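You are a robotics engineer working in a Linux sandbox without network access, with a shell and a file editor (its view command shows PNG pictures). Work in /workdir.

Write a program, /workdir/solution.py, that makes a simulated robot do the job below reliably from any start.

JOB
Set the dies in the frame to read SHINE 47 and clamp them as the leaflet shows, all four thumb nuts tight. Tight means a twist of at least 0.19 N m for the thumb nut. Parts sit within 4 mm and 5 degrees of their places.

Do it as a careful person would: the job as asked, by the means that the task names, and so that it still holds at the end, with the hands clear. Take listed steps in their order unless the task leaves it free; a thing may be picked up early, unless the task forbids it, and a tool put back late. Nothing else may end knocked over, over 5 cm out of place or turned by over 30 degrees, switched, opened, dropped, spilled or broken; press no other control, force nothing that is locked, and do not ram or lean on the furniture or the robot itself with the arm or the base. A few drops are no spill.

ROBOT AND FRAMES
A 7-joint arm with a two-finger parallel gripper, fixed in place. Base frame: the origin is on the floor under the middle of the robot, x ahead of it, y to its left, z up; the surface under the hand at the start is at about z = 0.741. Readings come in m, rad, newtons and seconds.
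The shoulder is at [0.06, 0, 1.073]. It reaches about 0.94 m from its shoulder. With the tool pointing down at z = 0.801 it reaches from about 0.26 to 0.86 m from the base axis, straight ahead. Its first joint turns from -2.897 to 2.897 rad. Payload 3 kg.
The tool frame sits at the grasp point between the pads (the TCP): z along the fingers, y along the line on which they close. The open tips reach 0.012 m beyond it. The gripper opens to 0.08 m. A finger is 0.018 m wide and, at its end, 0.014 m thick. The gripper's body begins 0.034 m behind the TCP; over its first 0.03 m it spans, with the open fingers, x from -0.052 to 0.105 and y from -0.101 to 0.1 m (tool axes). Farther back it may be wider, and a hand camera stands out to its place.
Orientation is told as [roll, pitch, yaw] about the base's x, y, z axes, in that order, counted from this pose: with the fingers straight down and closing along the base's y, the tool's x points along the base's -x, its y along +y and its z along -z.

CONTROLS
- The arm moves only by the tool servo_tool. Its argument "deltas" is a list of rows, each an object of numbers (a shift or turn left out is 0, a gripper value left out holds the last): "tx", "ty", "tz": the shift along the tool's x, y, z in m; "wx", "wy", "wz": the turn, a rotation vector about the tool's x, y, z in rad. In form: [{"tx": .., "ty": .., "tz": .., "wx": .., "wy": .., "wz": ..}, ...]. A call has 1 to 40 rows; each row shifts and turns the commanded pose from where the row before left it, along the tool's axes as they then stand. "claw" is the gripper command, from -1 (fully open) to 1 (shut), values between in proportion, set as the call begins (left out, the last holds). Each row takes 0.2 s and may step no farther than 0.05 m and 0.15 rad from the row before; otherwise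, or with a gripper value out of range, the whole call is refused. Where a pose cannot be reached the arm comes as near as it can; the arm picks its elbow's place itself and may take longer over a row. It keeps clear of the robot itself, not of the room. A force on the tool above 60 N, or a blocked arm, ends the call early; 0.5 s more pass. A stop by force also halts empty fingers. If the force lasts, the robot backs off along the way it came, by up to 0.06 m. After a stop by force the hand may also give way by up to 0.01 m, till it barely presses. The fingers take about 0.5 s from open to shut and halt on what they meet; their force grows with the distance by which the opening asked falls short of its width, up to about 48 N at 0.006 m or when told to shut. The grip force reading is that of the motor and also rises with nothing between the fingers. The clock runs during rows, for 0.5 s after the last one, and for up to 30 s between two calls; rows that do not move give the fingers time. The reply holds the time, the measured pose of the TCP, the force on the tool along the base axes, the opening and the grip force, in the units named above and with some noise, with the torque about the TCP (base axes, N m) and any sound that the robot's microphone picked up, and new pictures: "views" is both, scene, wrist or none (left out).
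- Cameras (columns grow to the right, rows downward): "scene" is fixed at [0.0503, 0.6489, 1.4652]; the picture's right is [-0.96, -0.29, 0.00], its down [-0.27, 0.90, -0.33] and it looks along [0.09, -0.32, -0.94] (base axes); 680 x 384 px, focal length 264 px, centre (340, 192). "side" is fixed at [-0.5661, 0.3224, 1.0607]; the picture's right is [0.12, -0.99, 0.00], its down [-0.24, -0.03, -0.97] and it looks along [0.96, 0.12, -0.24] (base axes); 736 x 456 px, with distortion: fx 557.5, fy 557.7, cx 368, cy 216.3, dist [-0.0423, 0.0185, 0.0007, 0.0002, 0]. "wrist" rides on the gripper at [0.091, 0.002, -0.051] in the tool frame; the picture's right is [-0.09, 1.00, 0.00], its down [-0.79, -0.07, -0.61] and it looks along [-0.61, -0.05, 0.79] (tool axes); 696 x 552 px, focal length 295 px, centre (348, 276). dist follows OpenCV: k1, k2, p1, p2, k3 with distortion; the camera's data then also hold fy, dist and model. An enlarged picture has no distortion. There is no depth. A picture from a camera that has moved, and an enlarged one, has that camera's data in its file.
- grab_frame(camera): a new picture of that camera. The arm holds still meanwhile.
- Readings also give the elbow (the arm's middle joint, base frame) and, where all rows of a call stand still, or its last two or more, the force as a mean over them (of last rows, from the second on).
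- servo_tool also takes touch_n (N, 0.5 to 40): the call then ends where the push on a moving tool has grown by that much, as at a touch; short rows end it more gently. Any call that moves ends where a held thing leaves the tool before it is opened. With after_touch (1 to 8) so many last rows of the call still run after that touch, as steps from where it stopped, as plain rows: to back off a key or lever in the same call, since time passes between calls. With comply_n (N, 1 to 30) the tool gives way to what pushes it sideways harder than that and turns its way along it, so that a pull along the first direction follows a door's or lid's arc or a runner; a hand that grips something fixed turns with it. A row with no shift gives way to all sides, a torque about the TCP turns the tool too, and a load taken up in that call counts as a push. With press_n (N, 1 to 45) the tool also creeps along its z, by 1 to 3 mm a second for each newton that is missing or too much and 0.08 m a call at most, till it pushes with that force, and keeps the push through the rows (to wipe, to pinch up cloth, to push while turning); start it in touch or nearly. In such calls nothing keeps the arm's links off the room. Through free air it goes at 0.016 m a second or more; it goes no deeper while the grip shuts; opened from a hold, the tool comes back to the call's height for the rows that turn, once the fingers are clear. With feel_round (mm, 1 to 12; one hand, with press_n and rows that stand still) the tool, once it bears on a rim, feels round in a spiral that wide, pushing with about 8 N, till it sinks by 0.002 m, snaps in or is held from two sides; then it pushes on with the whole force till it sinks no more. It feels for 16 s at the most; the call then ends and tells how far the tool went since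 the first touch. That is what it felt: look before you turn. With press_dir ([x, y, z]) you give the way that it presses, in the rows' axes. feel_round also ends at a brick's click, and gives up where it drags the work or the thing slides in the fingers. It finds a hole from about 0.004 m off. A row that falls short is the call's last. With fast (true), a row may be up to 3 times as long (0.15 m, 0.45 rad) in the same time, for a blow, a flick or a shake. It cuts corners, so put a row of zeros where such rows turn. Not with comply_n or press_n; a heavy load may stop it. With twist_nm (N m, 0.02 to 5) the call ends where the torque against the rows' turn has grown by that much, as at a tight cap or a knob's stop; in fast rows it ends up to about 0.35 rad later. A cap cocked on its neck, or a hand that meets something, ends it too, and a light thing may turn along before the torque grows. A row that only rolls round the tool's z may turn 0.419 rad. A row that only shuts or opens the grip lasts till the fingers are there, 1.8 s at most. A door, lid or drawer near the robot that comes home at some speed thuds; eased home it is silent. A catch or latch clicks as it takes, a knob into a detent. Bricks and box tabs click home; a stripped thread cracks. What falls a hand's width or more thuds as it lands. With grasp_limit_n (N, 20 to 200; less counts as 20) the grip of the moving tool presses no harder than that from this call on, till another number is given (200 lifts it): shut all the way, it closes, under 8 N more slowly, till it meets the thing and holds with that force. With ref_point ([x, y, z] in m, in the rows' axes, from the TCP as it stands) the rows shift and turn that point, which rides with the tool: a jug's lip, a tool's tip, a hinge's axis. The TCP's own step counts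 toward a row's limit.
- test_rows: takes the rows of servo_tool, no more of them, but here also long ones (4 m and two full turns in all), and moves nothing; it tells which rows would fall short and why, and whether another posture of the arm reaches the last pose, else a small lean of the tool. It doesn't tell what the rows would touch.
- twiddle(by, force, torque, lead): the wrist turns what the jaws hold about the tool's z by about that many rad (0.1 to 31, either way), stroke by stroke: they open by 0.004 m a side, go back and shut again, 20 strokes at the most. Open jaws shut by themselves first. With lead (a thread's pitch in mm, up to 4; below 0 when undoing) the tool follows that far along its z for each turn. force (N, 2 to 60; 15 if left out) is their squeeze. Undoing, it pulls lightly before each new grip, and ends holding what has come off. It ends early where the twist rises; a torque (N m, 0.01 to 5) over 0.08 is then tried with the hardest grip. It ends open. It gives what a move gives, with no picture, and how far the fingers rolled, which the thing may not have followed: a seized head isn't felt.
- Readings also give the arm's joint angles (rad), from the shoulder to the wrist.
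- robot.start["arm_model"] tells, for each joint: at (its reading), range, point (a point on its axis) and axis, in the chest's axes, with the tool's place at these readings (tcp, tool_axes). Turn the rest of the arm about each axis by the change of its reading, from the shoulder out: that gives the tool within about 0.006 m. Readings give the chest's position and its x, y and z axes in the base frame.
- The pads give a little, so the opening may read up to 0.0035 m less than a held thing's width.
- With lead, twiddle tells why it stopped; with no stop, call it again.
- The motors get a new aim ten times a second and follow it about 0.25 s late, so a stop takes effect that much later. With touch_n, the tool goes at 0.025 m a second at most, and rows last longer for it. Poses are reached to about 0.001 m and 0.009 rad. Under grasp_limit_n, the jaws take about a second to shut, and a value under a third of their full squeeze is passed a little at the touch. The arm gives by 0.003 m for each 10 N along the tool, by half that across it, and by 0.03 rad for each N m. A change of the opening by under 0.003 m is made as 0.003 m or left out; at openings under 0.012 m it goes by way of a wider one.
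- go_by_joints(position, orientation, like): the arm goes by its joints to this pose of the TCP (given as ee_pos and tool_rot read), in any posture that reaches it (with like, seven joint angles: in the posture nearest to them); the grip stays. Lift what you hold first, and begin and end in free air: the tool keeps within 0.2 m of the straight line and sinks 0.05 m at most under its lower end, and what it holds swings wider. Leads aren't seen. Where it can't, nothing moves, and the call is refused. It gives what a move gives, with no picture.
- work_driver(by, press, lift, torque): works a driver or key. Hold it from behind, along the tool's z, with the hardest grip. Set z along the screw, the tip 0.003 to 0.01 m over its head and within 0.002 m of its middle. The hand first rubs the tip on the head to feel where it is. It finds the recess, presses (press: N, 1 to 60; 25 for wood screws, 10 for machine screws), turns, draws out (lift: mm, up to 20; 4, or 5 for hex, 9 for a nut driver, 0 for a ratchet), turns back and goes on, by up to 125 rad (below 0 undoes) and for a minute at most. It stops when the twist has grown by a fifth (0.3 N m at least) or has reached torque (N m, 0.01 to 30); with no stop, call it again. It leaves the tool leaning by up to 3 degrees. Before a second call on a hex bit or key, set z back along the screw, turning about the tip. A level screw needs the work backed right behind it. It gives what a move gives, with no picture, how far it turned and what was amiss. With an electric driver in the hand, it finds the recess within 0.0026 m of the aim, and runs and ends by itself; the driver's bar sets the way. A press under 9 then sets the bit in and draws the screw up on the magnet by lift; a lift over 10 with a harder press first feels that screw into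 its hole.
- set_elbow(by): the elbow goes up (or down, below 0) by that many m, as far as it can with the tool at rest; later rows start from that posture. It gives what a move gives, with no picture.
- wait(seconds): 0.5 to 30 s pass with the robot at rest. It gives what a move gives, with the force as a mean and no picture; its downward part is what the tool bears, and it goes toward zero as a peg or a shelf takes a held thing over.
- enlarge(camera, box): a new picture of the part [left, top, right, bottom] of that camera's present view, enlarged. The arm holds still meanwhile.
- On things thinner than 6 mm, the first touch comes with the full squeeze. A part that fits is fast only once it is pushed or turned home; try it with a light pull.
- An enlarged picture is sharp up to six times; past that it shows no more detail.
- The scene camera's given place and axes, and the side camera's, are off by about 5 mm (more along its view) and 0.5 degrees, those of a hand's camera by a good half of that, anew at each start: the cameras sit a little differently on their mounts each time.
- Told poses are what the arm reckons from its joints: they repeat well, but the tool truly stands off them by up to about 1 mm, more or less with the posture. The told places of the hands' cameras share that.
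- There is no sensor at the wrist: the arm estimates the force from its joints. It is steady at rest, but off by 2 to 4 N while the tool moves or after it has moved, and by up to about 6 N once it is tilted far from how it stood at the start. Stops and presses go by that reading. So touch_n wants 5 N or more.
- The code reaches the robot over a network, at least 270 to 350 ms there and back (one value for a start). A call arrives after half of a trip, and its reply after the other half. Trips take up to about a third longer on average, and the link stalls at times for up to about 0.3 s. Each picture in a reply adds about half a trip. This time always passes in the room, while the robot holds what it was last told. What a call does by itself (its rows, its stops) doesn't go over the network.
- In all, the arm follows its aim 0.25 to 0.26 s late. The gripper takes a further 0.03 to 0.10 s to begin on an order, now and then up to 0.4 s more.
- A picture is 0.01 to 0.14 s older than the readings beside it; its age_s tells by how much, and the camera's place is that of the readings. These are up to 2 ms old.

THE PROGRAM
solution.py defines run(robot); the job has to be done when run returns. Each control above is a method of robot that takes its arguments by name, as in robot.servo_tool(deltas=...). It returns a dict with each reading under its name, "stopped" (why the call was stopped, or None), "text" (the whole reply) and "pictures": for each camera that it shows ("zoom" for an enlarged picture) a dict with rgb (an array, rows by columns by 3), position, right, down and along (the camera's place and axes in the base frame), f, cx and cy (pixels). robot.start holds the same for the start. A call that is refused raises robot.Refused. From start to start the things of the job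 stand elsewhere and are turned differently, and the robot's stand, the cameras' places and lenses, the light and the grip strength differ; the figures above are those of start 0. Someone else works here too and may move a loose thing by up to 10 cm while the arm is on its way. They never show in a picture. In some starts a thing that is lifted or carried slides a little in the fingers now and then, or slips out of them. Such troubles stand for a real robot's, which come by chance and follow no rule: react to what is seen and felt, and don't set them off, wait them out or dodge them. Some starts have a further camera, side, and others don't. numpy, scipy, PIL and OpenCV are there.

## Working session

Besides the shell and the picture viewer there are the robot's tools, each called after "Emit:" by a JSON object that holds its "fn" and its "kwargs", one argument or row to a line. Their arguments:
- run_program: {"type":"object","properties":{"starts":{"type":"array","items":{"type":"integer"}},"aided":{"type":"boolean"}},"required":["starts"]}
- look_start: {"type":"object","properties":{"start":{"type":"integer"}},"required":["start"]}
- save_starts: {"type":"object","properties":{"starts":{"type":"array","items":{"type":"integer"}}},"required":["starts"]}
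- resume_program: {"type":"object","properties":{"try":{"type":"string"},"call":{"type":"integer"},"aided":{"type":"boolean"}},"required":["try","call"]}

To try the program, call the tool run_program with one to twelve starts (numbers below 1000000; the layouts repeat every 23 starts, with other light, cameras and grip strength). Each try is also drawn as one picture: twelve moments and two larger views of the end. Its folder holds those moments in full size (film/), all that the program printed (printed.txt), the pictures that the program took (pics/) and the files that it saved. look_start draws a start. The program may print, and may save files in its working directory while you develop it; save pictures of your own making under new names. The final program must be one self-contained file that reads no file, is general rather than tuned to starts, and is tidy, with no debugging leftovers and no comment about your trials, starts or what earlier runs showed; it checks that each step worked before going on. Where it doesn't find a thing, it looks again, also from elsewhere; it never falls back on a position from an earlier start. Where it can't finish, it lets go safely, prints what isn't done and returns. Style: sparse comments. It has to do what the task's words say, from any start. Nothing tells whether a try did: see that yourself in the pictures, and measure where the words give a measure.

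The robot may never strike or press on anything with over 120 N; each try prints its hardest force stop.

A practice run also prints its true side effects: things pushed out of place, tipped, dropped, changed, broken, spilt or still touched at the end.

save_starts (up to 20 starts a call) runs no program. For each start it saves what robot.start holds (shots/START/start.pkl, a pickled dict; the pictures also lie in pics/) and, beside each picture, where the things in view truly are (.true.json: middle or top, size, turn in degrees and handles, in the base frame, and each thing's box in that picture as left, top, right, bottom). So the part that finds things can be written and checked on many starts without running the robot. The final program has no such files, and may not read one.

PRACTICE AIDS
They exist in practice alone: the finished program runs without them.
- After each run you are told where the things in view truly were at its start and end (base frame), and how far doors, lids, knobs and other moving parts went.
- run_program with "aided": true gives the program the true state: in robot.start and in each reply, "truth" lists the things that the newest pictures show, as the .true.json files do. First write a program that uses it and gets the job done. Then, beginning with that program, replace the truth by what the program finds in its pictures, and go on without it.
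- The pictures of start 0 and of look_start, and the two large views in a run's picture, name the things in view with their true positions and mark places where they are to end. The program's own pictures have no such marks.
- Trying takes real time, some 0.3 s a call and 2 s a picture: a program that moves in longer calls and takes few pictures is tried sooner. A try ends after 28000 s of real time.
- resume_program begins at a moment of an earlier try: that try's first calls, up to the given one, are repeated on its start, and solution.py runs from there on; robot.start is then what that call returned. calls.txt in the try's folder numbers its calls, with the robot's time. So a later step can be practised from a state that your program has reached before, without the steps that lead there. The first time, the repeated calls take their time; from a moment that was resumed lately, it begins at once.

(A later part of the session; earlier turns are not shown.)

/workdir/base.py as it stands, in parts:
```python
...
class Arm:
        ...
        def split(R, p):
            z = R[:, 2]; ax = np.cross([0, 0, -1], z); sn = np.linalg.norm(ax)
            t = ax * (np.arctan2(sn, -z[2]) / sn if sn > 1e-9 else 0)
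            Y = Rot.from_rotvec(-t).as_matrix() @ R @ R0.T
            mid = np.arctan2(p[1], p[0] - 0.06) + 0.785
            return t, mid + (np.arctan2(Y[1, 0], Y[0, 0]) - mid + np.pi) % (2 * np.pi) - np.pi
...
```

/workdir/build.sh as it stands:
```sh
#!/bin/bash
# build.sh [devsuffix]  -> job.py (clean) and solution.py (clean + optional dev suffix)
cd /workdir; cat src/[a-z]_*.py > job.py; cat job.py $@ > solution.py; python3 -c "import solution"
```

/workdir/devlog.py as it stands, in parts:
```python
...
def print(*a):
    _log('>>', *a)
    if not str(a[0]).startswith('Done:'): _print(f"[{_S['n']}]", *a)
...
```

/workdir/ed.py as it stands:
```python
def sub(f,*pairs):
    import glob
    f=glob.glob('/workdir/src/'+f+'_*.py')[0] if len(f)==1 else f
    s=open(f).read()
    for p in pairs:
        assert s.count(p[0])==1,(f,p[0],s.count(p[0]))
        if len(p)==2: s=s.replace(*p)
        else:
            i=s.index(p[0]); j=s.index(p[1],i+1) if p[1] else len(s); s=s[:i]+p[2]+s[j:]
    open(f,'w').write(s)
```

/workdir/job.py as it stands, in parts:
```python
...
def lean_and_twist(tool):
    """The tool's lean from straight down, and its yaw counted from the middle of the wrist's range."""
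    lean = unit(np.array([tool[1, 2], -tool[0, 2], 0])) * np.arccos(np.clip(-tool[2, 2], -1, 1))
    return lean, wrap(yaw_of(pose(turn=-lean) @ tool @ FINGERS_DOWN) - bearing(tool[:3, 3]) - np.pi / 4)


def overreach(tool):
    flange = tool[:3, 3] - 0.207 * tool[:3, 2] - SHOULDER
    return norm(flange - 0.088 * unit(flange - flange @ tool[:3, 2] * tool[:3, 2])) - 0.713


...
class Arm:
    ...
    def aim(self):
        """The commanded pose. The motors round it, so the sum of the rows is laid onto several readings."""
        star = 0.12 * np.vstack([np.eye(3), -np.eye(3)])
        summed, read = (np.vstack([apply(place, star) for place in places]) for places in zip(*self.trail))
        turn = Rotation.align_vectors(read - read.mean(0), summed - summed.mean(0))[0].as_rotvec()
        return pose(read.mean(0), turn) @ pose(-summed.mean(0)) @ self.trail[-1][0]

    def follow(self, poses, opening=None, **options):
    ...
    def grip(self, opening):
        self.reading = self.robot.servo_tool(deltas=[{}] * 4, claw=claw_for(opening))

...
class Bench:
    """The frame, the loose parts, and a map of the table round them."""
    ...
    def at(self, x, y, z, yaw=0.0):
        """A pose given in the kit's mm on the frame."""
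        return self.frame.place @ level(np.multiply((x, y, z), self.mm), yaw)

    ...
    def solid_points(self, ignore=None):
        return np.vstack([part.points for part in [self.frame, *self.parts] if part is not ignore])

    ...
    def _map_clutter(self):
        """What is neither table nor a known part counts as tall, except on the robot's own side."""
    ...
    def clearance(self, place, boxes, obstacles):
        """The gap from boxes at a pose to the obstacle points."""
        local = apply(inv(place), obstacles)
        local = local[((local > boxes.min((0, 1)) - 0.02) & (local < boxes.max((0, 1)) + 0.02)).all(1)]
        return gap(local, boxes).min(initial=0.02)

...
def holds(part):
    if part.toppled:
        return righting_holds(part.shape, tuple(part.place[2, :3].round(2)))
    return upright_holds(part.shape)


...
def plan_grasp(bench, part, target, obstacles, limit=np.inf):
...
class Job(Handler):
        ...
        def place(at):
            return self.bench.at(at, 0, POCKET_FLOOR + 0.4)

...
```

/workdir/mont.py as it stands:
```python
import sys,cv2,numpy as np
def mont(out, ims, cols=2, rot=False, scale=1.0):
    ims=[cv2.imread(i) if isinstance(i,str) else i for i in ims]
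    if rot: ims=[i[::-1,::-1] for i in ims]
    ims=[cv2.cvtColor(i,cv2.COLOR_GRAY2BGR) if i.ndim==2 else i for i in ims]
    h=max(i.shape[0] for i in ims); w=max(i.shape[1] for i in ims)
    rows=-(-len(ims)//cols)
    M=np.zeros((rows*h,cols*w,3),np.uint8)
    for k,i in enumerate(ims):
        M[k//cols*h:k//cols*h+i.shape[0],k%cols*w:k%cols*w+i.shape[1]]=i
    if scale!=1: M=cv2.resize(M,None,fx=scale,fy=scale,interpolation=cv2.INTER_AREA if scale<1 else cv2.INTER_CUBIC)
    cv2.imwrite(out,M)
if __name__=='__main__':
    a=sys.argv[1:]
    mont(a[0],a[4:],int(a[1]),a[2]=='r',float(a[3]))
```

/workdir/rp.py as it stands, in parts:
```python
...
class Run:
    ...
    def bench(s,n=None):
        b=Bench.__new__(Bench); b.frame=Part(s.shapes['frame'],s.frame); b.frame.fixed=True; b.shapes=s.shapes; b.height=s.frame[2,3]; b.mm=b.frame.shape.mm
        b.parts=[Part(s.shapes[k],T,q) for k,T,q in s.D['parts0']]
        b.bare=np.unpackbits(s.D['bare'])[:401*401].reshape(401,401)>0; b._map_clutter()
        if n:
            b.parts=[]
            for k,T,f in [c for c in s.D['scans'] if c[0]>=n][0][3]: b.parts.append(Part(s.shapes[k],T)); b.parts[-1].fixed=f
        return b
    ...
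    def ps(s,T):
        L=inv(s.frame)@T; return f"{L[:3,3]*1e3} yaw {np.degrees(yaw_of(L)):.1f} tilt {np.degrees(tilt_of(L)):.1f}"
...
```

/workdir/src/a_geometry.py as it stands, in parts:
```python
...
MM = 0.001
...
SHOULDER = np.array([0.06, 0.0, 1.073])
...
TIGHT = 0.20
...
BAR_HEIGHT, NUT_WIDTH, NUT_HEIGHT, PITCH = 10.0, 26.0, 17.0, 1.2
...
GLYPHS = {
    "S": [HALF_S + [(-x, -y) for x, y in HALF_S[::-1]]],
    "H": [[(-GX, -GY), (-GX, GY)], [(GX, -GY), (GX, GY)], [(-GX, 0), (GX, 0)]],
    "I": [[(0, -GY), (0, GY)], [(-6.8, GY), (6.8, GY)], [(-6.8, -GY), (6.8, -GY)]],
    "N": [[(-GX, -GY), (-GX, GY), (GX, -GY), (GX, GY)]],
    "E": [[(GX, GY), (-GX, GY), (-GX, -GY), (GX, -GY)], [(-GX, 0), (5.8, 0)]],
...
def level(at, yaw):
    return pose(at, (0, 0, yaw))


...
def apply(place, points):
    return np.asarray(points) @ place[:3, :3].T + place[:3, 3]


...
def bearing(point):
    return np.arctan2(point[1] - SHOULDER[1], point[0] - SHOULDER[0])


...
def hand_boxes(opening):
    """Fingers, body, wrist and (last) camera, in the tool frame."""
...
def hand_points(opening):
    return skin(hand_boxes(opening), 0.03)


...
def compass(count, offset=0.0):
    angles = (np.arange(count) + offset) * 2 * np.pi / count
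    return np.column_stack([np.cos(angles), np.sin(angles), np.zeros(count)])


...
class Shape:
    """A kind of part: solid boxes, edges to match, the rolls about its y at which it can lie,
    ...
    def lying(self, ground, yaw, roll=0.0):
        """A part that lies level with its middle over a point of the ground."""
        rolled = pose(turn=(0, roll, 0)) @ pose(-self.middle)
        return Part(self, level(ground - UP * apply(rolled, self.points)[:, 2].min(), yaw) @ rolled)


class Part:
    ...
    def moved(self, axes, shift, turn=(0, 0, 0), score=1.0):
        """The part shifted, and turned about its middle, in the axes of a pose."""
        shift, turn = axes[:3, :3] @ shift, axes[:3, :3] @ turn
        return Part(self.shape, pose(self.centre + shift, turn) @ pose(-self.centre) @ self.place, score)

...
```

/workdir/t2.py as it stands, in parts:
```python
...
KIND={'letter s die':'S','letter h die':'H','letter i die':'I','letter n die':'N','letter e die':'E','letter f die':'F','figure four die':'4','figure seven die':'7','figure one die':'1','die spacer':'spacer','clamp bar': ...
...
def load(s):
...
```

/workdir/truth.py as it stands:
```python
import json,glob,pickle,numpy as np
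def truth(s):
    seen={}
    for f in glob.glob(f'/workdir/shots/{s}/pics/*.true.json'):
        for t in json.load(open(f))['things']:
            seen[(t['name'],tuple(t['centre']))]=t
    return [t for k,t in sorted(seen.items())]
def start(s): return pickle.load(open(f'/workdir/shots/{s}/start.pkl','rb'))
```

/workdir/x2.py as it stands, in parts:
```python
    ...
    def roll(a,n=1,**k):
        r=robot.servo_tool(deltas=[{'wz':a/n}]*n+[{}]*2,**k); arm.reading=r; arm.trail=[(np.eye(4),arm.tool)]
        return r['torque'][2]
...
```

Emit:
{"fn": "run_program", "kwargs": {
  "starts": [0,1,4,5,6,7,8,9],
  "aided": true
}}

```text
start 0: the program ran to its end; ended at 1308 s after 358 calls; force stops 0; side effects: none; picture: runs/024_start0/film.png
truly, at the start (base frame, m): letter s die middle [0.298, 0.571, 0.752], turned 121.0 degrees; letter h die middle [0.02, 0.517, 0.752], turned -97.0 degrees; letter i die middle [0.102, 0.339, 0.752], turned 6.0 degrees; letter n die middle [0.132, 0.615, 0.752], turned 11.0 degrees; letter e die middle [0.582, 0.492, 0.752], turned -107.0 degrees; die spacer middle [-0.022, 0.32, 0.752], turned -97.0 degrees; figure four die middle [0.642, 0.34, 0.752], turned 158.0 degrees; figure seven die middle [0.743, 0.523, 0.752], turned 120.0 degrees; clamp bar middle [0.391, 0.29, 0.746], turned -4.0 degrees; clamp bar middle [0.376, 0.363, 0.746], turned 5.0 degrees; thumb nut middle [0.183, 0.614, 0.75], turned -94.0 degrees; thumb nut middle [0.555, 0.412, 0.75], turned -176.0 degrees; thumb nut middle [0.143, 0.476, 0.75], turned -132.0 degrees; thumb nut middle [0.513, 0.552, 0.75], turned -2.0 degrees; letter f die middle [-0.089, 0.399, 0.752], turned -41.0 degrees; leaflet middle [0.311, 0.769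, 0.876], turned -7.0 degrees
truly, at the end (base frame, m): letter s die middle [0.23, 0.475, 0.76], turned 176.0 degrees; letter h die middle [0.265, 0.473, 0.76], turned -4.0 degrees; letter i die middle [0.3, 0.47, 0.76], turned -4.0 degrees; letter n die middle [0.335, 0.468, 0.76], turned -4.0 degrees; letter e die middle [0.37, 0.465, 0.76], turned -4.0 degrees; die spacer middle [0.399, 0.463, 0.76], turned -5.0 degrees; figure four die middle [0.429, 0.461, 0.76], turned -4.0 degrees; figure seven die middle [0.464, 0.459, 0.76], turned -4.0 degrees; clamp bar middle [0.351, 0.511, 0.763], turned -4.0 degrees; clamp bar middle [0.344, 0.423, 0.763], turned 176.0 degrees; thumb nut middle [0.499, 0.5, 0.777], turned 32.0 degrees; thumb nut middle [0.201, 0.522, 0.777], turned -69.0 degrees; thumb nut middle [0.493, 0.412, 0.777], turned -40.0 degrees; thumb nut middle [0.195, 0.433, 0.777], turned -179.0 degrees; leaflet middle [0.311, 0.769, 0.876], turned -7.0 degrees

start 1: the program ran to its end; ended at 1440 s after 421 calls; force stops 0; side effects: none; picture: runs/024_start1/film.png
truly, at the start (base frame, m): letter s die middle [0.659, 0.596, 0.754], turned 62.0 degrees; letter h die middle [0.223, 0.516, 0.754], turned 162.0 degrees; letter i die middle [0.09, 0.706, 0.754], turned -79.0 degrees; letter n die middle [0.681, 0.488, 0.754], turned -8.0 degrees; letter e die middle [0.764, 0.53, 0.754], turned 98.0 degrees; die spacer middle [0.13, 0.451, 0.754], turned 36.0 degrees; figure four die middle [0.508, 0.347, 0.754], turned 98.0 degrees; figure seven die middle [0.107, 0.626, 0.754], turned -62.0 degrees; clamp bar middle [0.225, 0.338, 0.748], turned -170.0 degrees; clamp bar middle [0.454, 0.438, 0.748], turned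 -1.0 degrees; thumb nut middle [0.321, 0.613, 0.752], turned -67.0 degrees; thumb nut middle [0.183, 0.44, 0.752], turned 72.0 degrees; thumb nut middle [0.367, 0.589, 0.752], turned 164.0 degrees; thumb nut middle [0.515, 0.65, 0.752], turned -154.0 degrees; letter f die middle [0.005, 0.471, 0.754], turned 57.0 degrees
truly, at the end (base frame, m): letter s die middle [0.312, 0.516, 0.761], turned -179.0 degrees; letter h die middle [0.343, 0.516, 0.761], turned -179.0 degrees; letter i die middle [0.375, 0.517, 0.761], turned 1.0 degrees; letter n die middle [0.407, 0.517, 0.761], turned 1.0 degrees; letter e die middle [0.439, 0.517, 0.761], turned 1.0 degrees; die spacer middle [0.466, 0.517, 0.761], turned 1.0 degrees; figure four die middle [0.492, 0.517, 0.761], turned 1.0 degrees; figure seven die middle [0.524, 0.518, 0.761], turned 1.0 degrees; clamp bar middle [0.417, 0.557, 0.763], turned -179.0 degrees; clamp bar middle [0.418, 0.476, 0.763], turned 1.0 degrees; thumb nut middle [0.283, 0.475, 0.776], turned 4.0 degrees; thumb nut middle [0.282, 0.556, 0.776], turned 137.0 degrees; thumb nut middle [0.553, 0.558, 0.776], turned -134.0 degrees; thumb nut middle [0.554, 0.478, 0.776], turned -120.0 degrees; leaflet middle [0.419, 0.849, 0.881], turned -3.0 degrees; figure one die middle [0.755, 0.412, 0.754], turned 23.0 degrees
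[102] I: the I slipped out; trying again
[147] E: the E slipped out; trying again
[188] 4: the 4 slipped out; trying again

start 4: the program ran to its end; ended at 1447 s after 362 calls; force stops 0; side effects: none; picture: runs/024_start4/film.png
truly, at the start (base frame, m): letter s die middle [0.556, 0.119, 0.753], turned 117.0 degrees; letter h die middle [0.36, 0.625, 0.753], turned -112.0 degrees; letter i die middle [0.238, 0.725, 0.753], turned -92.0 degrees; letter n die middle [0.727, 0.185, 0.753], turned -146.0 degrees; letter e die middle [0.443, 0.073, 0.753], turned -3.0 degrees; die spacer middle [0.274, 0.594, 0.753], turned -106.0 degrees; figure four die middle [0.775, 0.27, 0.753], turned 15.0 degrees; figure seven die middle [0.218, 0.525, 0.753], turned 30.0 degrees; clamp bar middle [0.29, 0.259, 0.747], turned -39.0 degrees; clamp bar middle [0.283, 0.355, 0.747], turned -43.0 degrees; thumb nut middle [0.553, 0.453, 0.75], turned 44.0 degrees; thumb nut middle [0.569, 0.324, 0.75], turned -3.0 degrees; thumb nut middle [0.183, 0.654, 0.75], turned 50.0 degrees; thumb nut middle [0.52, 0.162, 0.75], turned -56.0 degrees; figure one die middle [0.662, 0.056, 0.753], turned -3.0 degrees
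truly, at the end (base frame, m): letter s die middle [0.347, 0.45, 0.761], turned 133.0 degrees; letter h die middle [0.372, 0.424, 0.761], turned -47.0 degrees; letter i die middle [0.397, 0.399, 0.761], turned -47.0 degrees; letter n die middle [0.421, 0.372, 0.761], turned -47.0 degrees; letter e die middle [0.445, 0.346, 0.761], turned -47.0 degrees; die spacer middle [0.466, 0.325, 0.761], turned -47.0 degrees; figure four die middle [0.487, 0.303, 0.761], turned -47.0 degrees; figure seven die middle [0.511, 0.277, 0.761], turned -47.0 degrees; clamp bar middle [0.397, 0.333, 0.764], turned -47.0 degrees; clamp bar middle [0.461, 0.395, 0.764], turned -47.0 degrees; thumb nut middle [0.566, 0.284, 0.778], turned -50.0 degrees; thumb nut middle [0.292, 0.443, 0.778], turned -28.0 degrees; thumb nut middle [0.358, 0.505, 0.778], turned -62.0 degrees; thumb nut middle [0.501, 0.222, 0.778], turned -149.0 degrees; leaflet middle [0.594, 0.646, 0.874], turned -41.0 degrees
[65] H: the H is not where it was expected; trying again

start 5: the program ran to its end; ended at 231 s after 132 calls; force stops 0; side effects: none; picture: runs/024_start5/film.png
truly, at the start (base frame, m): letter s die middle [0.031, 0.781, 0.749], turned -139.0 degrees; letter h die middle [0.524, 0.515, 0.749], turned -2.0 degrees; letter i die middle [0.601, 0.666, 0.749], turned -7.0 degrees; letter n die middle [0.015, 0.574, 0.749], turned 132.0 degrees; letter e die middle [0.048, 0.353, 0.749], turned 141.0 degrees; die spacer middle [-0.035, 0.389, 0.749], turned 5.0 degrees; figure four die middle [0.481, 0.658, 0.749], turned -141.0 degrees; figure seven die middle [0.546, 0.374, 0.749], turned 91.0 degrees; clamp bar middle [0.291, 0.367, 0.743], turned 7.0 degrees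; clamp bar middle [0.295, 0.42, 0.743], turned 5.0 degrees; thumb nut middle [0.168, 0.632, 0.747], turned 129.0 degrees; thumb nut middle [0.226, 0.664, 0.747], turned -77.0 degrees; thumb nut middle [0.321, 0.623, 0.747], turned 173.0 degrees; thumb nut middle [0.227, 0.617, 0.747], turned 0.0 degrees
truly, at the end (base frame, m): letter s die middle [0.15, 0.526, 0.757], turned -175.0 degrees; letter h die middle [0.185, 0.528, 0.757], turned 5.0 degrees; letter i die middle [0.601, 0.666, 0.749], turned -7.0 degrees; letter n die middle [0.015, 0.574, 0.749], turned 132.0 degrees; letter e die middle [0.048, 0.353, 0.749], turned 141.0 degrees; die spacer middle [-0.035, 0.389, 0.749], turned 5.0 degrees; figure four die middle [0.481, 0.658, 0.749], turned -141.0 degrees; figure seven die middle [0.546, 0.374, 0.749], turned 91.0 degrees; clamp bar middle [0.291, 0.367, 0.743], turned 7.0 degrees; clamp bar middle [0.295, 0.42, 0.743], turned 5.0 degrees; thumb nut middle [0.168, 0.632, 0.747], turned 129.0 degrees; thumb nut middle [0.226, 0.664, 0.747], turned -77.0 degrees; thumb nut middle [0.321, 0.623, 0.747], turned 173.0 degrees; thumb nut middle [0.227, 0.617, 0.747], turned 0.0 degrees; leaflet middle [0.35, 0.826, 0.871], turned 7.0 degrees; figure one die middle [0.591, 0.517, 0.749], turned 0.0 degrees
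[84] I: no way to grip the I; trying again
[89] I: no way to grip the I; trying again
[94] I: no way to grip the I; trying again
[99] I: no way to grip the I; trying again
[104] I: no way to grip the I; trying again
[109] I: no way to grip the I; trying again
[114] I: no way to grip the I; trying again
[119] I: no way to grip the I; trying again
[124] I: no way to grip the I; trying again
[129] I: no way to grip the I; trying again
[129] Stopped: no success with the I. Not done: setting I, setting N, setting E, setting 4, setting 7, closing up 47, setting the spacer, checking the row, laying the back bar, laying the front bar, fitting the back left nut, fitting the back right nut, fitting the front right nut, fitting the front left nut, tightening the nuts

start 6: the program ran to its end; ended at 1495 s after 379 calls; force stops 0; side effects: none; picture: runs/024_start6/film.png
truly, at the start (base frame, m): letter s die middle [0.23, 0.578, 0.751], turned 37.0 degrees; letter h die middle [0.593, 0.316, 0.751], turned -145.0 degrees; letter i die middle [0.586, 0.426, 0.751], turned 89.0 degrees; letter n die middle [0.1, 0.599, 0.751], turned -74.0 degrees; letter e die middle [0.755, 0.492, 0.751], turned 39.0 degrees; die spacer middle [0.061, 0.4, 0.751], turned 11.0 degrees; figure four die middle [-0.008, 0.386, 0.751], turned -5.0 degrees; figure seven die middle [0.581, 0.59, 0.751], turned 2.0 degrees; clamp bar middle [0.298, 0.269, 0.746], turned -9.0 degrees; clamp bar middle [0.345, 0.364, 0.746], turned -9.0 degrees; thumb nut middle [-0.006, 0.5, 0.749], turned -78.0 degrees; thumb nut middle [0.516, 0.511, 0.75], turned 11.0 degrees; thumb nut middle [0.307, 0.56, 0.749], turned -33.0 degrees; thumb nut middle [0.422, 0.547, 0.749],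 turned -18.0 degrees; letter f die middle [-0.095, 0.438, 0.751], turned -4.0 degrees
truly, at the end (base frame, m): letter s die middle [0.203, 0.469, 0.76], turned 175.0 degrees; letter h die middle [0.238, 0.467, 0.76], turned -5.0 degrees; letter i die middle [0.274, 0.463, 0.76], turned 175.0 degrees; letter n die middle [0.309, 0.461, 0.76], turned -5.0 degrees; letter e die middle [0.345, 0.459, 0.76], turned -5.0 degrees; die spacer middle [0.375, 0.456, 0.76], turned -5.0 degrees; figure four die middle [0.405, 0.453, 0.76], turned -5.0 degrees; figure seven die middle [0.44, 0.451, 0.76], turned -5.0 degrees; clamp bar middle [0.325, 0.505, 0.763], turned -4.0 degrees; clamp bar middle [0.317, 0.414, 0.763], turned -5.0 degrees; thumb nut middle [0.173, 0.517, 0.777], turned 134.0 degrees; thumb nut middle [0.47, 0.403, 0.777], turned -107.0 degrees; thumb nut middle [0.477, 0.493, 0.777], turned -175.0 degrees; thumb nut middle [0.166, 0.427, 0.777], turned -135.0 degrees; leaflet middle [0.32, 0.776, 0.876], turned 2.0 degrees
[70] H: the H is not where it was expected; trying again

start 7: the program ran to its end; ended at 1515 s after 402 calls; force stops 0; side effects: the hand isn't clear of pd bar0; picture: runs/024_start7/film.png
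truly, at the start (base frame, m): letter s die middle [0.586, 0.495, 0.744], turned 169.0 degrees; letter h die middle [0.018, 0.657, 0.744], turned -48.0 degrees; letter i die middle [-0.057, 0.564, 0.744], turned 140.0 degrees; letter n die middle [0.67, 0.534, 0.744], turned -8.0 degrees; letter e die middle [0.541, 0.258, 0.744], turned 7.0 degrees; die spacer middle [0.575, 0.596, 0.744], turned 159.0 degrees; figure four die middle [0.138, 0.608, 0.744], turned -158.0 degrees; figure seven die middle [0.251, 0.601, 0.744], turned 86.0 degrees; clamp bar middle [0.262, 0.254, 0.739], turned -8.0 degrees; clamp bar middle [0.303, 0.336, 0.739], turned -11.0 degrees; thumb nut middle [0.444, 0.544, 0.742], turned -168.0 degrees; thumb nut middle [0.526, 0.548, 0.742], turned -13.0 degrees; thumb nut middle [0.337, 0.542, 0.742], turned -56.0 degrees; thumb nut middle [0.587, 0.362, 0.742], turned -41.0 degrees; letter f die middle [-0.014, 0.4, 0.744], turned -48.0 degrees
truly, at the end (base frame, m): letter s die middle [0.202, 0.458, 0.752], turned 174.0 degrees; letter h die middle [0.235, 0.454, 0.752], turned -6.0 degrees; letter i die middle [0.269, 0.45, 0.752], turned 174.0 degrees; letter n die middle [0.302, 0.447, 0.752], turned -6.0 degrees; letter e die middle [0.336, 0.442, 0.752], turned -6.0 degrees; die spacer middle [0.365, 0.44, 0.752], turned 174.0 degrees; figure four die middle [0.392, 0.437, 0.752], turned -6.0 degrees; figure seven die middle [0.426, 0.433, 0.752], turned -6.0 degrees; clamp bar middle [0.309, 0.403, 0.755], turned -6.0 degrees; clamp bar middle [0.318, 0.488, 0.755], turned -6.0 degrees; thumb nut middle [0.462, 0.473, 0.768], turned -96.0 degrees; thumb nut middle [0.453, 0.388, 0.768], turned 60.0 degrees; thumb nut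 middle [0.175, 0.503, 0.768], turned 46.0 degrees; thumb nut middle [0.166, 0.418, 0.768], turned 92.0 degrees; letter f die middle [-0.014, 0.4, 0.744], turned -48.0 degrees; leaflet middle [0.32, 0.783, 0.869], turned -7.0 degrees
[369] nuts: the fingers met something on their way down; trying again
[372] nuts: the fingers met something on their way down; trying again
[375] nuts: the fingers met something on their way down; trying again
[378] nuts: the fingers met something on their way down; trying again
[381] nuts: the fingers met something on their way down; trying again
[384] nuts: the fingers met something on their way down; trying again
[387] nuts: the fingers met something on their way down; trying again
[390] nuts: the fingers met something on their way down; trying again
[393] nuts: the fingers met something on their way down; trying again
[393] Stopped: no success with the nuts. Not done: tightening the nuts
[396] Withdrawing: the hand fell short of its pose
[399] Withdrawing: the hand fell short of its pose
[402] Withdrawing: the hand fell short of its pose

start 8: the program ran to its end; ended at 1332 s after 380 calls; force stops 0; side effects: none; picture: runs/024_start8/film.png
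truly, at the start (base frame, m): letter s die middle [0.22, 0.744, 0.753], turned 18.0 degrees; letter h die middle [-0.012, 0.624, 0.753], turned 21.0 degrees; letter i die middle [-0.036, 0.824, 0.753], turned 9.0 degrees; letter n die middle [0.346, 0.377, 0.753], turned -55.0 degrees; letter e die middle [0.588, 0.441, 0.753], turned 17.0 degrees; die spacer middle [0.121, 0.807, 0.753], turned -38.0 degrees; figure four die middle [0.414, 0.486, 0.753], turned 24.0 degrees; figure seven die middle [0.417, 0.316, 0.753], turned -15.0 degrees; clamp bar middle [0.156, 0.395, 0.748], turned 137.0 degrees; clamp bar middle [0.16, 0.484, 0.748], turned -41.0 degrees; thumb nut middle [0.302, 0.682, 0.751], turned -119.0 degrees; thumb nut middle [0.258, 0.629, 0.751], turned -60.0 degrees; thumb nut middle [0.537, 0.579, 0.751], turned 34.0 degrees; thumb nut middle [0.364, 0.536, 0.751], turned 154.0 degrees; figure one die middle [0.466, 0.235, 0.753], turned -91.0 degrees
truly, at the end (base frame, m): letter s die middle [0.14, 0.631, 0.761], turned -39.0 degrees; letter h die middle [0.165, 0.611, 0.761], turned -39.0 degrees; letter i die middle [0.189, 0.591, 0.761], turned -39.0 degrees; letter n die middle [0.213, 0.571, 0.761], turned -39.0 degrees; letter e die middle [0.238, 0.551, 0.761], turned -39.0 degrees; die spacer middle [0.259, 0.534, 0.761], turned -40.0 degrees; figure four die middle [0.279, 0.518, 0.761], turned -39.0 degrees; figure seven die middle [0.303, 0.497, 0.761], turned -39.0 degrees; clamp bar middle [0.196, 0.533, 0.763], turned 140.0 degrees; clamp bar middle [0.247, 0.595, 0.763], turned -39.0 degrees; thumb nut middle [0.3, 0.448, 0.776], turned 157.0 degrees; thumb nut middle [0.092, 0.619, 0.776], turned -82.0 degrees; thumb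 nut middle [0.143, 0.681, 0.776], turned -26.0 degrees; thumb nut middle [0.351, 0.509, 0.776], turned 92.0 degrees
[344] nuts: the hand fell short of its pose; trying again
[347] nuts: the hand fell short of its pose; trying again
[350] nuts: the hand fell short of its pose; trying again
[353] nuts: the hand fell short of its pose; trying again
[356] nuts: the hand fell short of its pose; trying again
[359] nuts: the hand fell short of its pose; trying again
[362] nuts: the hand fell short of its pose; trying again
[365] nuts: the hand fell short of its pose; trying again
[368] nuts: the hand fell short of its pose; trying again
[371] nuts: the hand fell short of its pose; trying again
[371] Stopped: no success with the nuts. Not done: tightening the nuts
[374] Withdrawing: the hand fell short of its pose
[377] Withdrawing: the hand fell short of its pose
[380] Withdrawing: the hand fell short of its pose

start 9: the program ran to its end; ended at 1547 s after 434 calls; force stops 0; side effects: none; picture: runs/024_start9/film.png
truly, at the start (base frame, m): letter s die middle [0.456, 0.766, 0.745], turned -62.0 degrees; letter h die middle [0.573, 0.098, 0.745], turned 53.0 degrees; letter i die middle [0.635, 0.205, 0.745], turned -50.0 degrees; letter n die middle [0.793, 0.295, 0.745], turned 48.0 degrees; letter e die middle [0.492, 0.568, 0.745], turned 30.0 degrees; die spacer middle [0.513, 0.204, 0.745], turned -138.0 degrees; figure four die middle [0.627, 0.496, 0.745], turned -24.0 degrees; figure seven die middle [0.315, 0.577, 0.745], turned 147.0 degrees; clamp bar middle [0.353, 0.371, 0.739], turned -41.0 degrees; clamp bar middle [0.458, 0.359, 0.739], turned -44.0 degrees; thumb nut middle [0.662, 0.459, 0.743], turned 175.0 degrees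; thumb nut middle [0.507, 0.64, 0.743], turned 146.0 degrees; thumb nut middle [0.694, 0.373, 0.743], turned 130.0 degrees; thumb nut middle [0.657, 0.308, 0.743], turned -48.0 degrees; letter f die middle [0.213, 0.596, 0.745], turned -43.0 degrees
truly, at the end (base frame, m): letter s die middle [0.43, 0.503, 0.753], turned -47.0 degrees; letter h die middle [0.453, 0.478, 0.753], turned 133.0 degrees; letter i die middle [0.476, 0.453, 0.753], turned -47.0 degrees; letter n die middle [0.499, 0.428, 0.753], turned 132.0 degrees; letter e die middle [0.521, 0.403, 0.753], turned -48.0 degrees; die spacer middle [0.54, 0.383, 0.753], turned -47.0 degrees; figure four die middle [0.56, 0.362, 0.753], turned -47.0 degrees; figure seven die middle [0.582, 0.338, 0.753], turned -47.0 degrees; clamp bar middle [0.537, 0.449, 0.755], turned -47.0 degrees; clamp bar middle [0.474, 0.391, 0.755], turned -47.0 degrees; thumb nut middle [0.635, 0.344, 0.769], turned -141.0 degrees; thumb nut middle [0.44, 0.554, 0.769], turned -105.0 degrees; thumb nut middle [0.572, 0.286, 0.769], turned 176.0 degrees; thumb nut middle [0.378, 0.497, 0.769], turned -35.0 degrees
[401] nuts: the hand fell short of its pose; trying again
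[404] nuts: the hand fell short of its pose; trying again
[407] nuts: the hand fell short of its pose; trying again
[410] nuts: the hand fell short of its pose; trying again
[413] nuts: the hand fell short of its pose; trying again
[416] nuts: the hand fell short of its pose; trying again
[419] nuts: the hand fell short of its pose; trying again
[422] nuts: the hand fell short of its pose; trying again
[425] nuts: the hand fell short of its pose; trying again
[425] Stopped: no success with the nuts. Not done: tightening the nuts
[428] Withdrawing: the hand fell short of its pose
[431] Withdrawing: the hand fell short of its pose
[434] Withdrawing: the hand fell short of its pose
```

```bash
cd /workdir && for s in 7 8; do sed -n '/Done: fitting the front left/,$p' runs/024_start$s/log.txt | cut -c1-190 | tr -s ' ' | head -9; echo; done; sed -n '336,352p' runs/024_start8/calls.txt | tr '\n' ';'; echo; head -1 runs/024_start5/log.txt;  grep -m1 -B3 "no way" runs/024_start5/log.txt | cut -c1-170 | tr -s ' '; ls runs/024_start8
```

```text
[335 1326s] >> Done: fitting the front left nut
[339 1345s] twiddle {'by': 3, 'force': 15, 'torque': 0.2, 'lead': 1.2} -> the twist at the wrist rose to the torque asked for [0.1751, 0.5032, 0.7803] [-0.1, -1.2, 1.0] w 0.0389 0.192 
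[347 1390s] twiddle {'by': 3, 'force': 15, 'torque': 0.2, 'lead': 1.2} -> the twist at the wrist rose to the torque asked for [0.4617, 0.4723, 0.78] [0.0, 0.8, 1.9] w 0.0389 1.065 
[356 1426s] twiddle {'by': 3, 'force': 15, 'torque': 0.2, 'lead': 1.2} -> the twist at the wrist rose to the torque asked for [0.4525, 0.3867, 0.7808] [0.2, -1.3, 2.0] w 0.0396 0.384 
[364 1459s] twiddle {'by': 3, 'force': 15, 'torque': 0.2, 'lead': 1.2} -> [0.1658, 0.4181, 0.7805] [1.1, -1.5, 1.3] w 0.0389 3.002 
[369 1473s] ease False [-0. -0.8 -4.2] [-0.1, -1.3, 1.6]
[369 1473s] >> nuts: the fingers met something on their way down; trying again
[372 1477s] ease False [-0.1 0.4 -5.1] [2.5, -1.0, 0.6]
[372 1477s] >> nuts: the fingers met something on their way down; trying again

[327 1210s] >> Done: fitting the front left nut
[331 1230s] twiddle {'by': 3, 'force': 15, 'torque': 0.2, 'lead': 1.2} -> the twist at the wrist rose to the torque asked for [0.1429, 0.6811, 0.7875] [-0.8, 0.2, -0.3] w 0.037 0.017 
[339 1260s] twiddle {'by': 3, 'force': 15, 'torque': 0.2, 'lead': 1.2} -> [0.3506, 0.5085, 0.7875] [-1.1, 1.5, 0.8] w 0.0371 3.002 
[344 1275s] >> nuts: the hand fell short of its pose; trying again
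[347 1280s] >> nuts: the hand fell short of its pose; trying again
[350 1284s] >> nuts: the hand fell short of its pose; trying again
[353 1289s] >> nuts: the hand fell short of its pose; trying again
[356 1294s] >> nuts: the hand fell short of its pose; trying again
[359 1299s] >> nuts: the hand fell short of its pose; trying again

336 1247.0 s servo_tool;337 1248.5 s servo_tool;338 1250.5 s servo_tool;339 1259.7 s twiddle;340 1261.5 s servo_tool;341 1270.3 s servo_tool;342 1272.1 s servo_tool;343 1273.7 s servo_tool;344 1275.0 s servo_tool;345 1276.7 s servo_tool;346 1278.5 s servo_tool;347 1279.9 s servo_tool;348 1281.8 s servo_tool;349 1283.0 s servo_tool;350 1284.3 s servo_tool;351 1286.1 s servo_tool;352 1288.0 s servo_tool;
[46 71s] frame [265.7 535.4 738.3] yaw 4.67 S 1.0205 q 0.97 cal [-0.4 -1.2  1.4] [-0.4  0.7  0.1] parts 1147EFHINSbbnnnnss
[81 152s] measure H [-81.3 -0.1 8.6] yaw 0.0 tilt 0.0 d [ 0.4 0.1 -0.2] q 0.88 | 0.88>0.88 [-0.1 -0. -0. ][ 0.1 0.3 -0.1]
[81 152s] >> Done: setting H
[84 157s] measure I [344.4 102.9 0. ] yaw 168.6 tilt 0.0 d [0.3 0.5 0.1] q 0.93
[84 157s] >> I: no way to grip the I; trying again
calls.txt
dev.pkl
film
film.png
log.txt
pics
printed.txt
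solution.py
```

```bash
cd /workdir && cat > t13.py <<'E'
from rp import *
from truth import start
st=start(0); print([k for k in st], st['arm_model'] if 0 else [j['range'] for j in st['arm_model']['joints']] if 'joints' in st['arm_model'] else st['arm_model'].keys())
r=Run('024_start5'); b=r.bench(86)
p=[q for q in b.parts if q.kind=='I'][0]; obs=b.solid_points(p)
print(norm((p.centre-SHOULDER)[:2]),[(q.kind,r.ps(q.place)) for q in b.parts if norm(q.centre-p.centre)<.2])
for g in holds(p):
    tool=p.place@g.hold
    if overreach(tool)<0.004:
        op=min(.08,g.width+.006)
        print(f'{g.cost:.0f} w{g.width*1e3:.0f} over {overreach(tool)*1e3:.0f} twist {lean_and_twist(tool)[1]:.2f} floor {(apply(tool,hand_points(op))[:,2].min()-b.height)*1e3:.1f} clr {b.clearance(tool,hand_boxes(op),obs)*1e3:.1f}')
E
timeout 200 python3 t13.py | head -30
```

```text
['stopped', 'text', 'clock', 'ee_pos', 'tool_rot', 'wrist_force', 'torque', 'width', 'finger_force', 'joint angles', 'elbow', 'chest position', 'chest axes', 'pictures', 'arm_model'] dict_keys(['at', 'range', 'point', 'axis', 'slides', 'tcp', 'tool_axes'])
0.8578075127268372 [('1', '[323.4 -44.4  -0.3] yaw -5.1 tilt 0.0'), ('4', '[224.3 105.9  -0.2] yaw -145.2 tilt 0.0'), ('I', '[344.4 102.9   0. ] yaw 168.6 tilt 0.0')]
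21 w35 over -1 twist -0.21 floor 5.0 clr -0.3
21 w35 over -1 twist 2.93 floor 5.0 clr 20.0
21 w35 over -5 twist -0.22 floor 4.9 clr -9.0
21 w35 over -5 twist 2.93 floor 4.9 clr 18.1
24 w35 over -10 twist -0.20 floor 5.0 clr -0.4
24 w35 over -10 twist 2.94 floor 5.0 clr 20.0
24 w35 over 4 twist -0.22 floor 4.9 clr -3.4
24 w35 over -14 twist -0.21 floor 4.9 clr -11.5
24 w35 over 4 twist 2.92 floor 4.9 clr 19.0
24 w35 over -14 twist 2.93 floor 4.9 clr 20.0
24 w35 over -15 twist -0.22 floor -9.8 clr -15.9
24 w35 over -15 twist 2.93 floor 4.8 clr 14.4
27 w35 over -23 twist -0.20 floor 4.9 clr -10.5
27 w35 over -23 twist 2.94 floor 4.9 clr 20.0
27 w35 over -7 twist -0.22 floor -9.8 clr -12.4
27 w35 over -24 twist -0.21 floor -9.8 clr -16.0
27 w35 over -7 twist 2.92 floor 4.8 clr 13.6
27 w35 over -24 twist 2.93 floor 4.8 clr 17.2
30 w35 over 2 twist -0.23 floor -9.8 clr -5.1
30 w35 over -33 twist -0.20 floor -9.8 clr -15.9
30 w35 over 2 twist 2.91 floor 4.8 clr 16.4
30 w35 over -33 twist 2.94 floor 4.8 clr 17.3
```

```bash
cd /workdir && cat truth.py && python3 - <<'E'
from truth import *
import numpy as np
print(np.round(start(0)['arm_model']['range'],2).tolist())
for s in range(23):
    T=truth(s); print(s,len(T),end='; ')
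print(); print([ (t['name'],t['size']) for t in truth(5) if 'die' not in t['name'] and 'nut' not in t['name']])
E
```

```text
import json,glob,pickle,numpy as np
def truth(s):
    seen={}
    for f in glob.glob(f'/workdir/shots/{s}/pics/*.true.json'):
        for t in json.load(open(f))['things']:
            seen[(t['name'],tuple(t['centre']))]=t
    return [t for k,t in sorted(seen.items())]
def start(s): return pickle.load(open(f'/workdir/shots/{s}/start.pkl','rb'))
[[-2.86, 2.86], [-1.73, 1.73], [-2.86, 2.86], [0.1, 3.04], [-2.86, 2.86], [-0.58, 3.12], [-3.65, 2.08]]
0 16; 1 15; 2 15; 3 15; 4 15; 5 14; 6 15; 7 15; 8 15; 9 15; 10 15; 11 15; 12 15; 13 15; 14 15; 15 16; 16 15; 17 15; 18 15; 19 15; 20 15; 21 15; 22 15; 
[('clamp bar', [0.323, 0.02, 0.01]), ('clamp bar', [0.323, 0.02, 0.01])]
```

```bash
cd /workdir && cat > /tmp/e.py <<'E'
from ed import sub
sub('c',('    def twiddle(self, angle):','    def wring','''    def roll(self, angle, step):
        start = self.aim()
        self.follow([start @ level((0, 0, 0), part) for part in np.linspace(0, angle, int(abs(angle) / step) + 2)])

    def twiddle(self, angle):
        """Screws down the nut between the fingers and unwinds the wrist; tells whether the nut felt tight."""
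        wrist = self.reading["joint angles"][-1]
        self.reading = self.robot.twiddle(by=angle, force=15, torque=TIGHT, lead=PITCH)
        self.trail = [(np.eye(4), self.tool)]
        tight = "twist" in (self.reading["stopped"] or "")
        self.roll(wrist - self.reading["joint angles"][-1], 0.14)
        return tight

'''),
('''        opening, start = self.opening, self.aim()
        self.grip(0)
        self.follow([start @ level((0, 0, 0), part) for part in np.linspace(0, angle, 39)])
''','''        opening = self.opening
        self.grip(0)
        self.roll(angle, 0.015)
'''))
E
PYTHONPATH=/workdir python3 /tmp/e.py; ./build.sh devlog.py
python3 - <<'E'
from truth import *
m=start(0)['arm_model']; print(np.round(m['axis'][-1],2), np.round(m['tool_axes'],2).tolist())
E
cat > t14.py <<'E'
from rp import *
from t2 import KIND
from truth import truth
import sys
def layout(s):
    d=sorted(glob.glob(f'runs/*_start{s}/dev.pkl'))
    T=[t for t in truth(s) if t['name'] in KIND]
    if d and 'bare' in pickle.load(open(d[-1],'rb')): b=Run(d[-1].split('/')[1]).bench()
    else:
        S=[t for t in T if 'bar' in t['name']][0]['size'][0]/.316; z=np.mean([t['foot_top_z'][0] for t in T]); c=np.mean([t['centre'] for t in T],0)
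        b=Bench.__new__(Bench); b.shapes={k:Shape(k,S) for k in (*GLYPHS,'spacer','bar','nut','frame')}
        b.frame=Part(Shape('frame',.01),level((*c[:2],z),bearing(c)-np.pi/2)); b.height=z; b.mm=S*MM; b.parts=[]; b.bare=np.ones((401,401),bool); b.bare[-30:]=0; b._map_clutter()
    b.parts=[b.shapes[KIND[t['name']]].lying(np.array([*t['centre'][:2],b.height]),np.radians(t['yaw'])) for t in T]
    return b
if __name__=='__main__':
  rng=np.random.default_rng(0); bad=n=0
  for s in range(23):
    b=layout(s); o=[]
    for p in b.parts:
        if p.kind in 'F1': continue
        g=plan_grasp(b,p,b.at(0,0,8),b.solid_points(p))
        if g.cost>22: o.append(f"{p.kind[:2]}:{g.cost:.0f}(r{norm((p.centre-SHOULDER)[:2]):.3f})")
        if p.kind=='bar': continue
        for k in range(int(sys.argv[1])):
            q=p.moved(np.eye(4),compass(1,rng.random())[0]*rng.uniform(.05,.1)); obs=b.solid_points(p); r=norm((q.centre-SHOULDER)[:2])
            if b.clearance(q.place,q.shape.boxes,obs)<.008 or r>.9 or r<.28: continue
            n+=1
            if plan_grasp(b,q,b.at(0,0,8),obs).hold is None: bad+=1; o.append(f"[{p.kind[:2]} r{r:.2f} c{b.clearance(q.place,q.shape.boxes,obs)*1e3:.0f}]")
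    if o: print(s,' '.join(o))
  print(bad,n)
E
timeout 570 python3 t14.py 4
```

```text
[ 0.  0. -1.] [[-1.0, 0.0, 0.0], [0.0, 1.0, 0.0], [0.0, 0.0, -1.0]]
1 E:27(r0.881) [S r0.90 c20]
3 [N r0.87 c20]
5 [nu r0.65 c11]
6 E:55(r0.852)
7 [N r0.89 c20] [N r0.89 c20]
9 ba:inf(r0.536) S:24(r0.862) [S r0.89 c20]
10 I:24(r0.869)
12 [E r0.90 c20]
14 [I r0.89 c20]
19 H:50(r0.824) nu:46(r0.840) [nu r0.89 c20] nu:30(r0.828)
21 [sp r0.89 c20] [S r0.88 c20]
22 E:24(r0.882)
11 657
```

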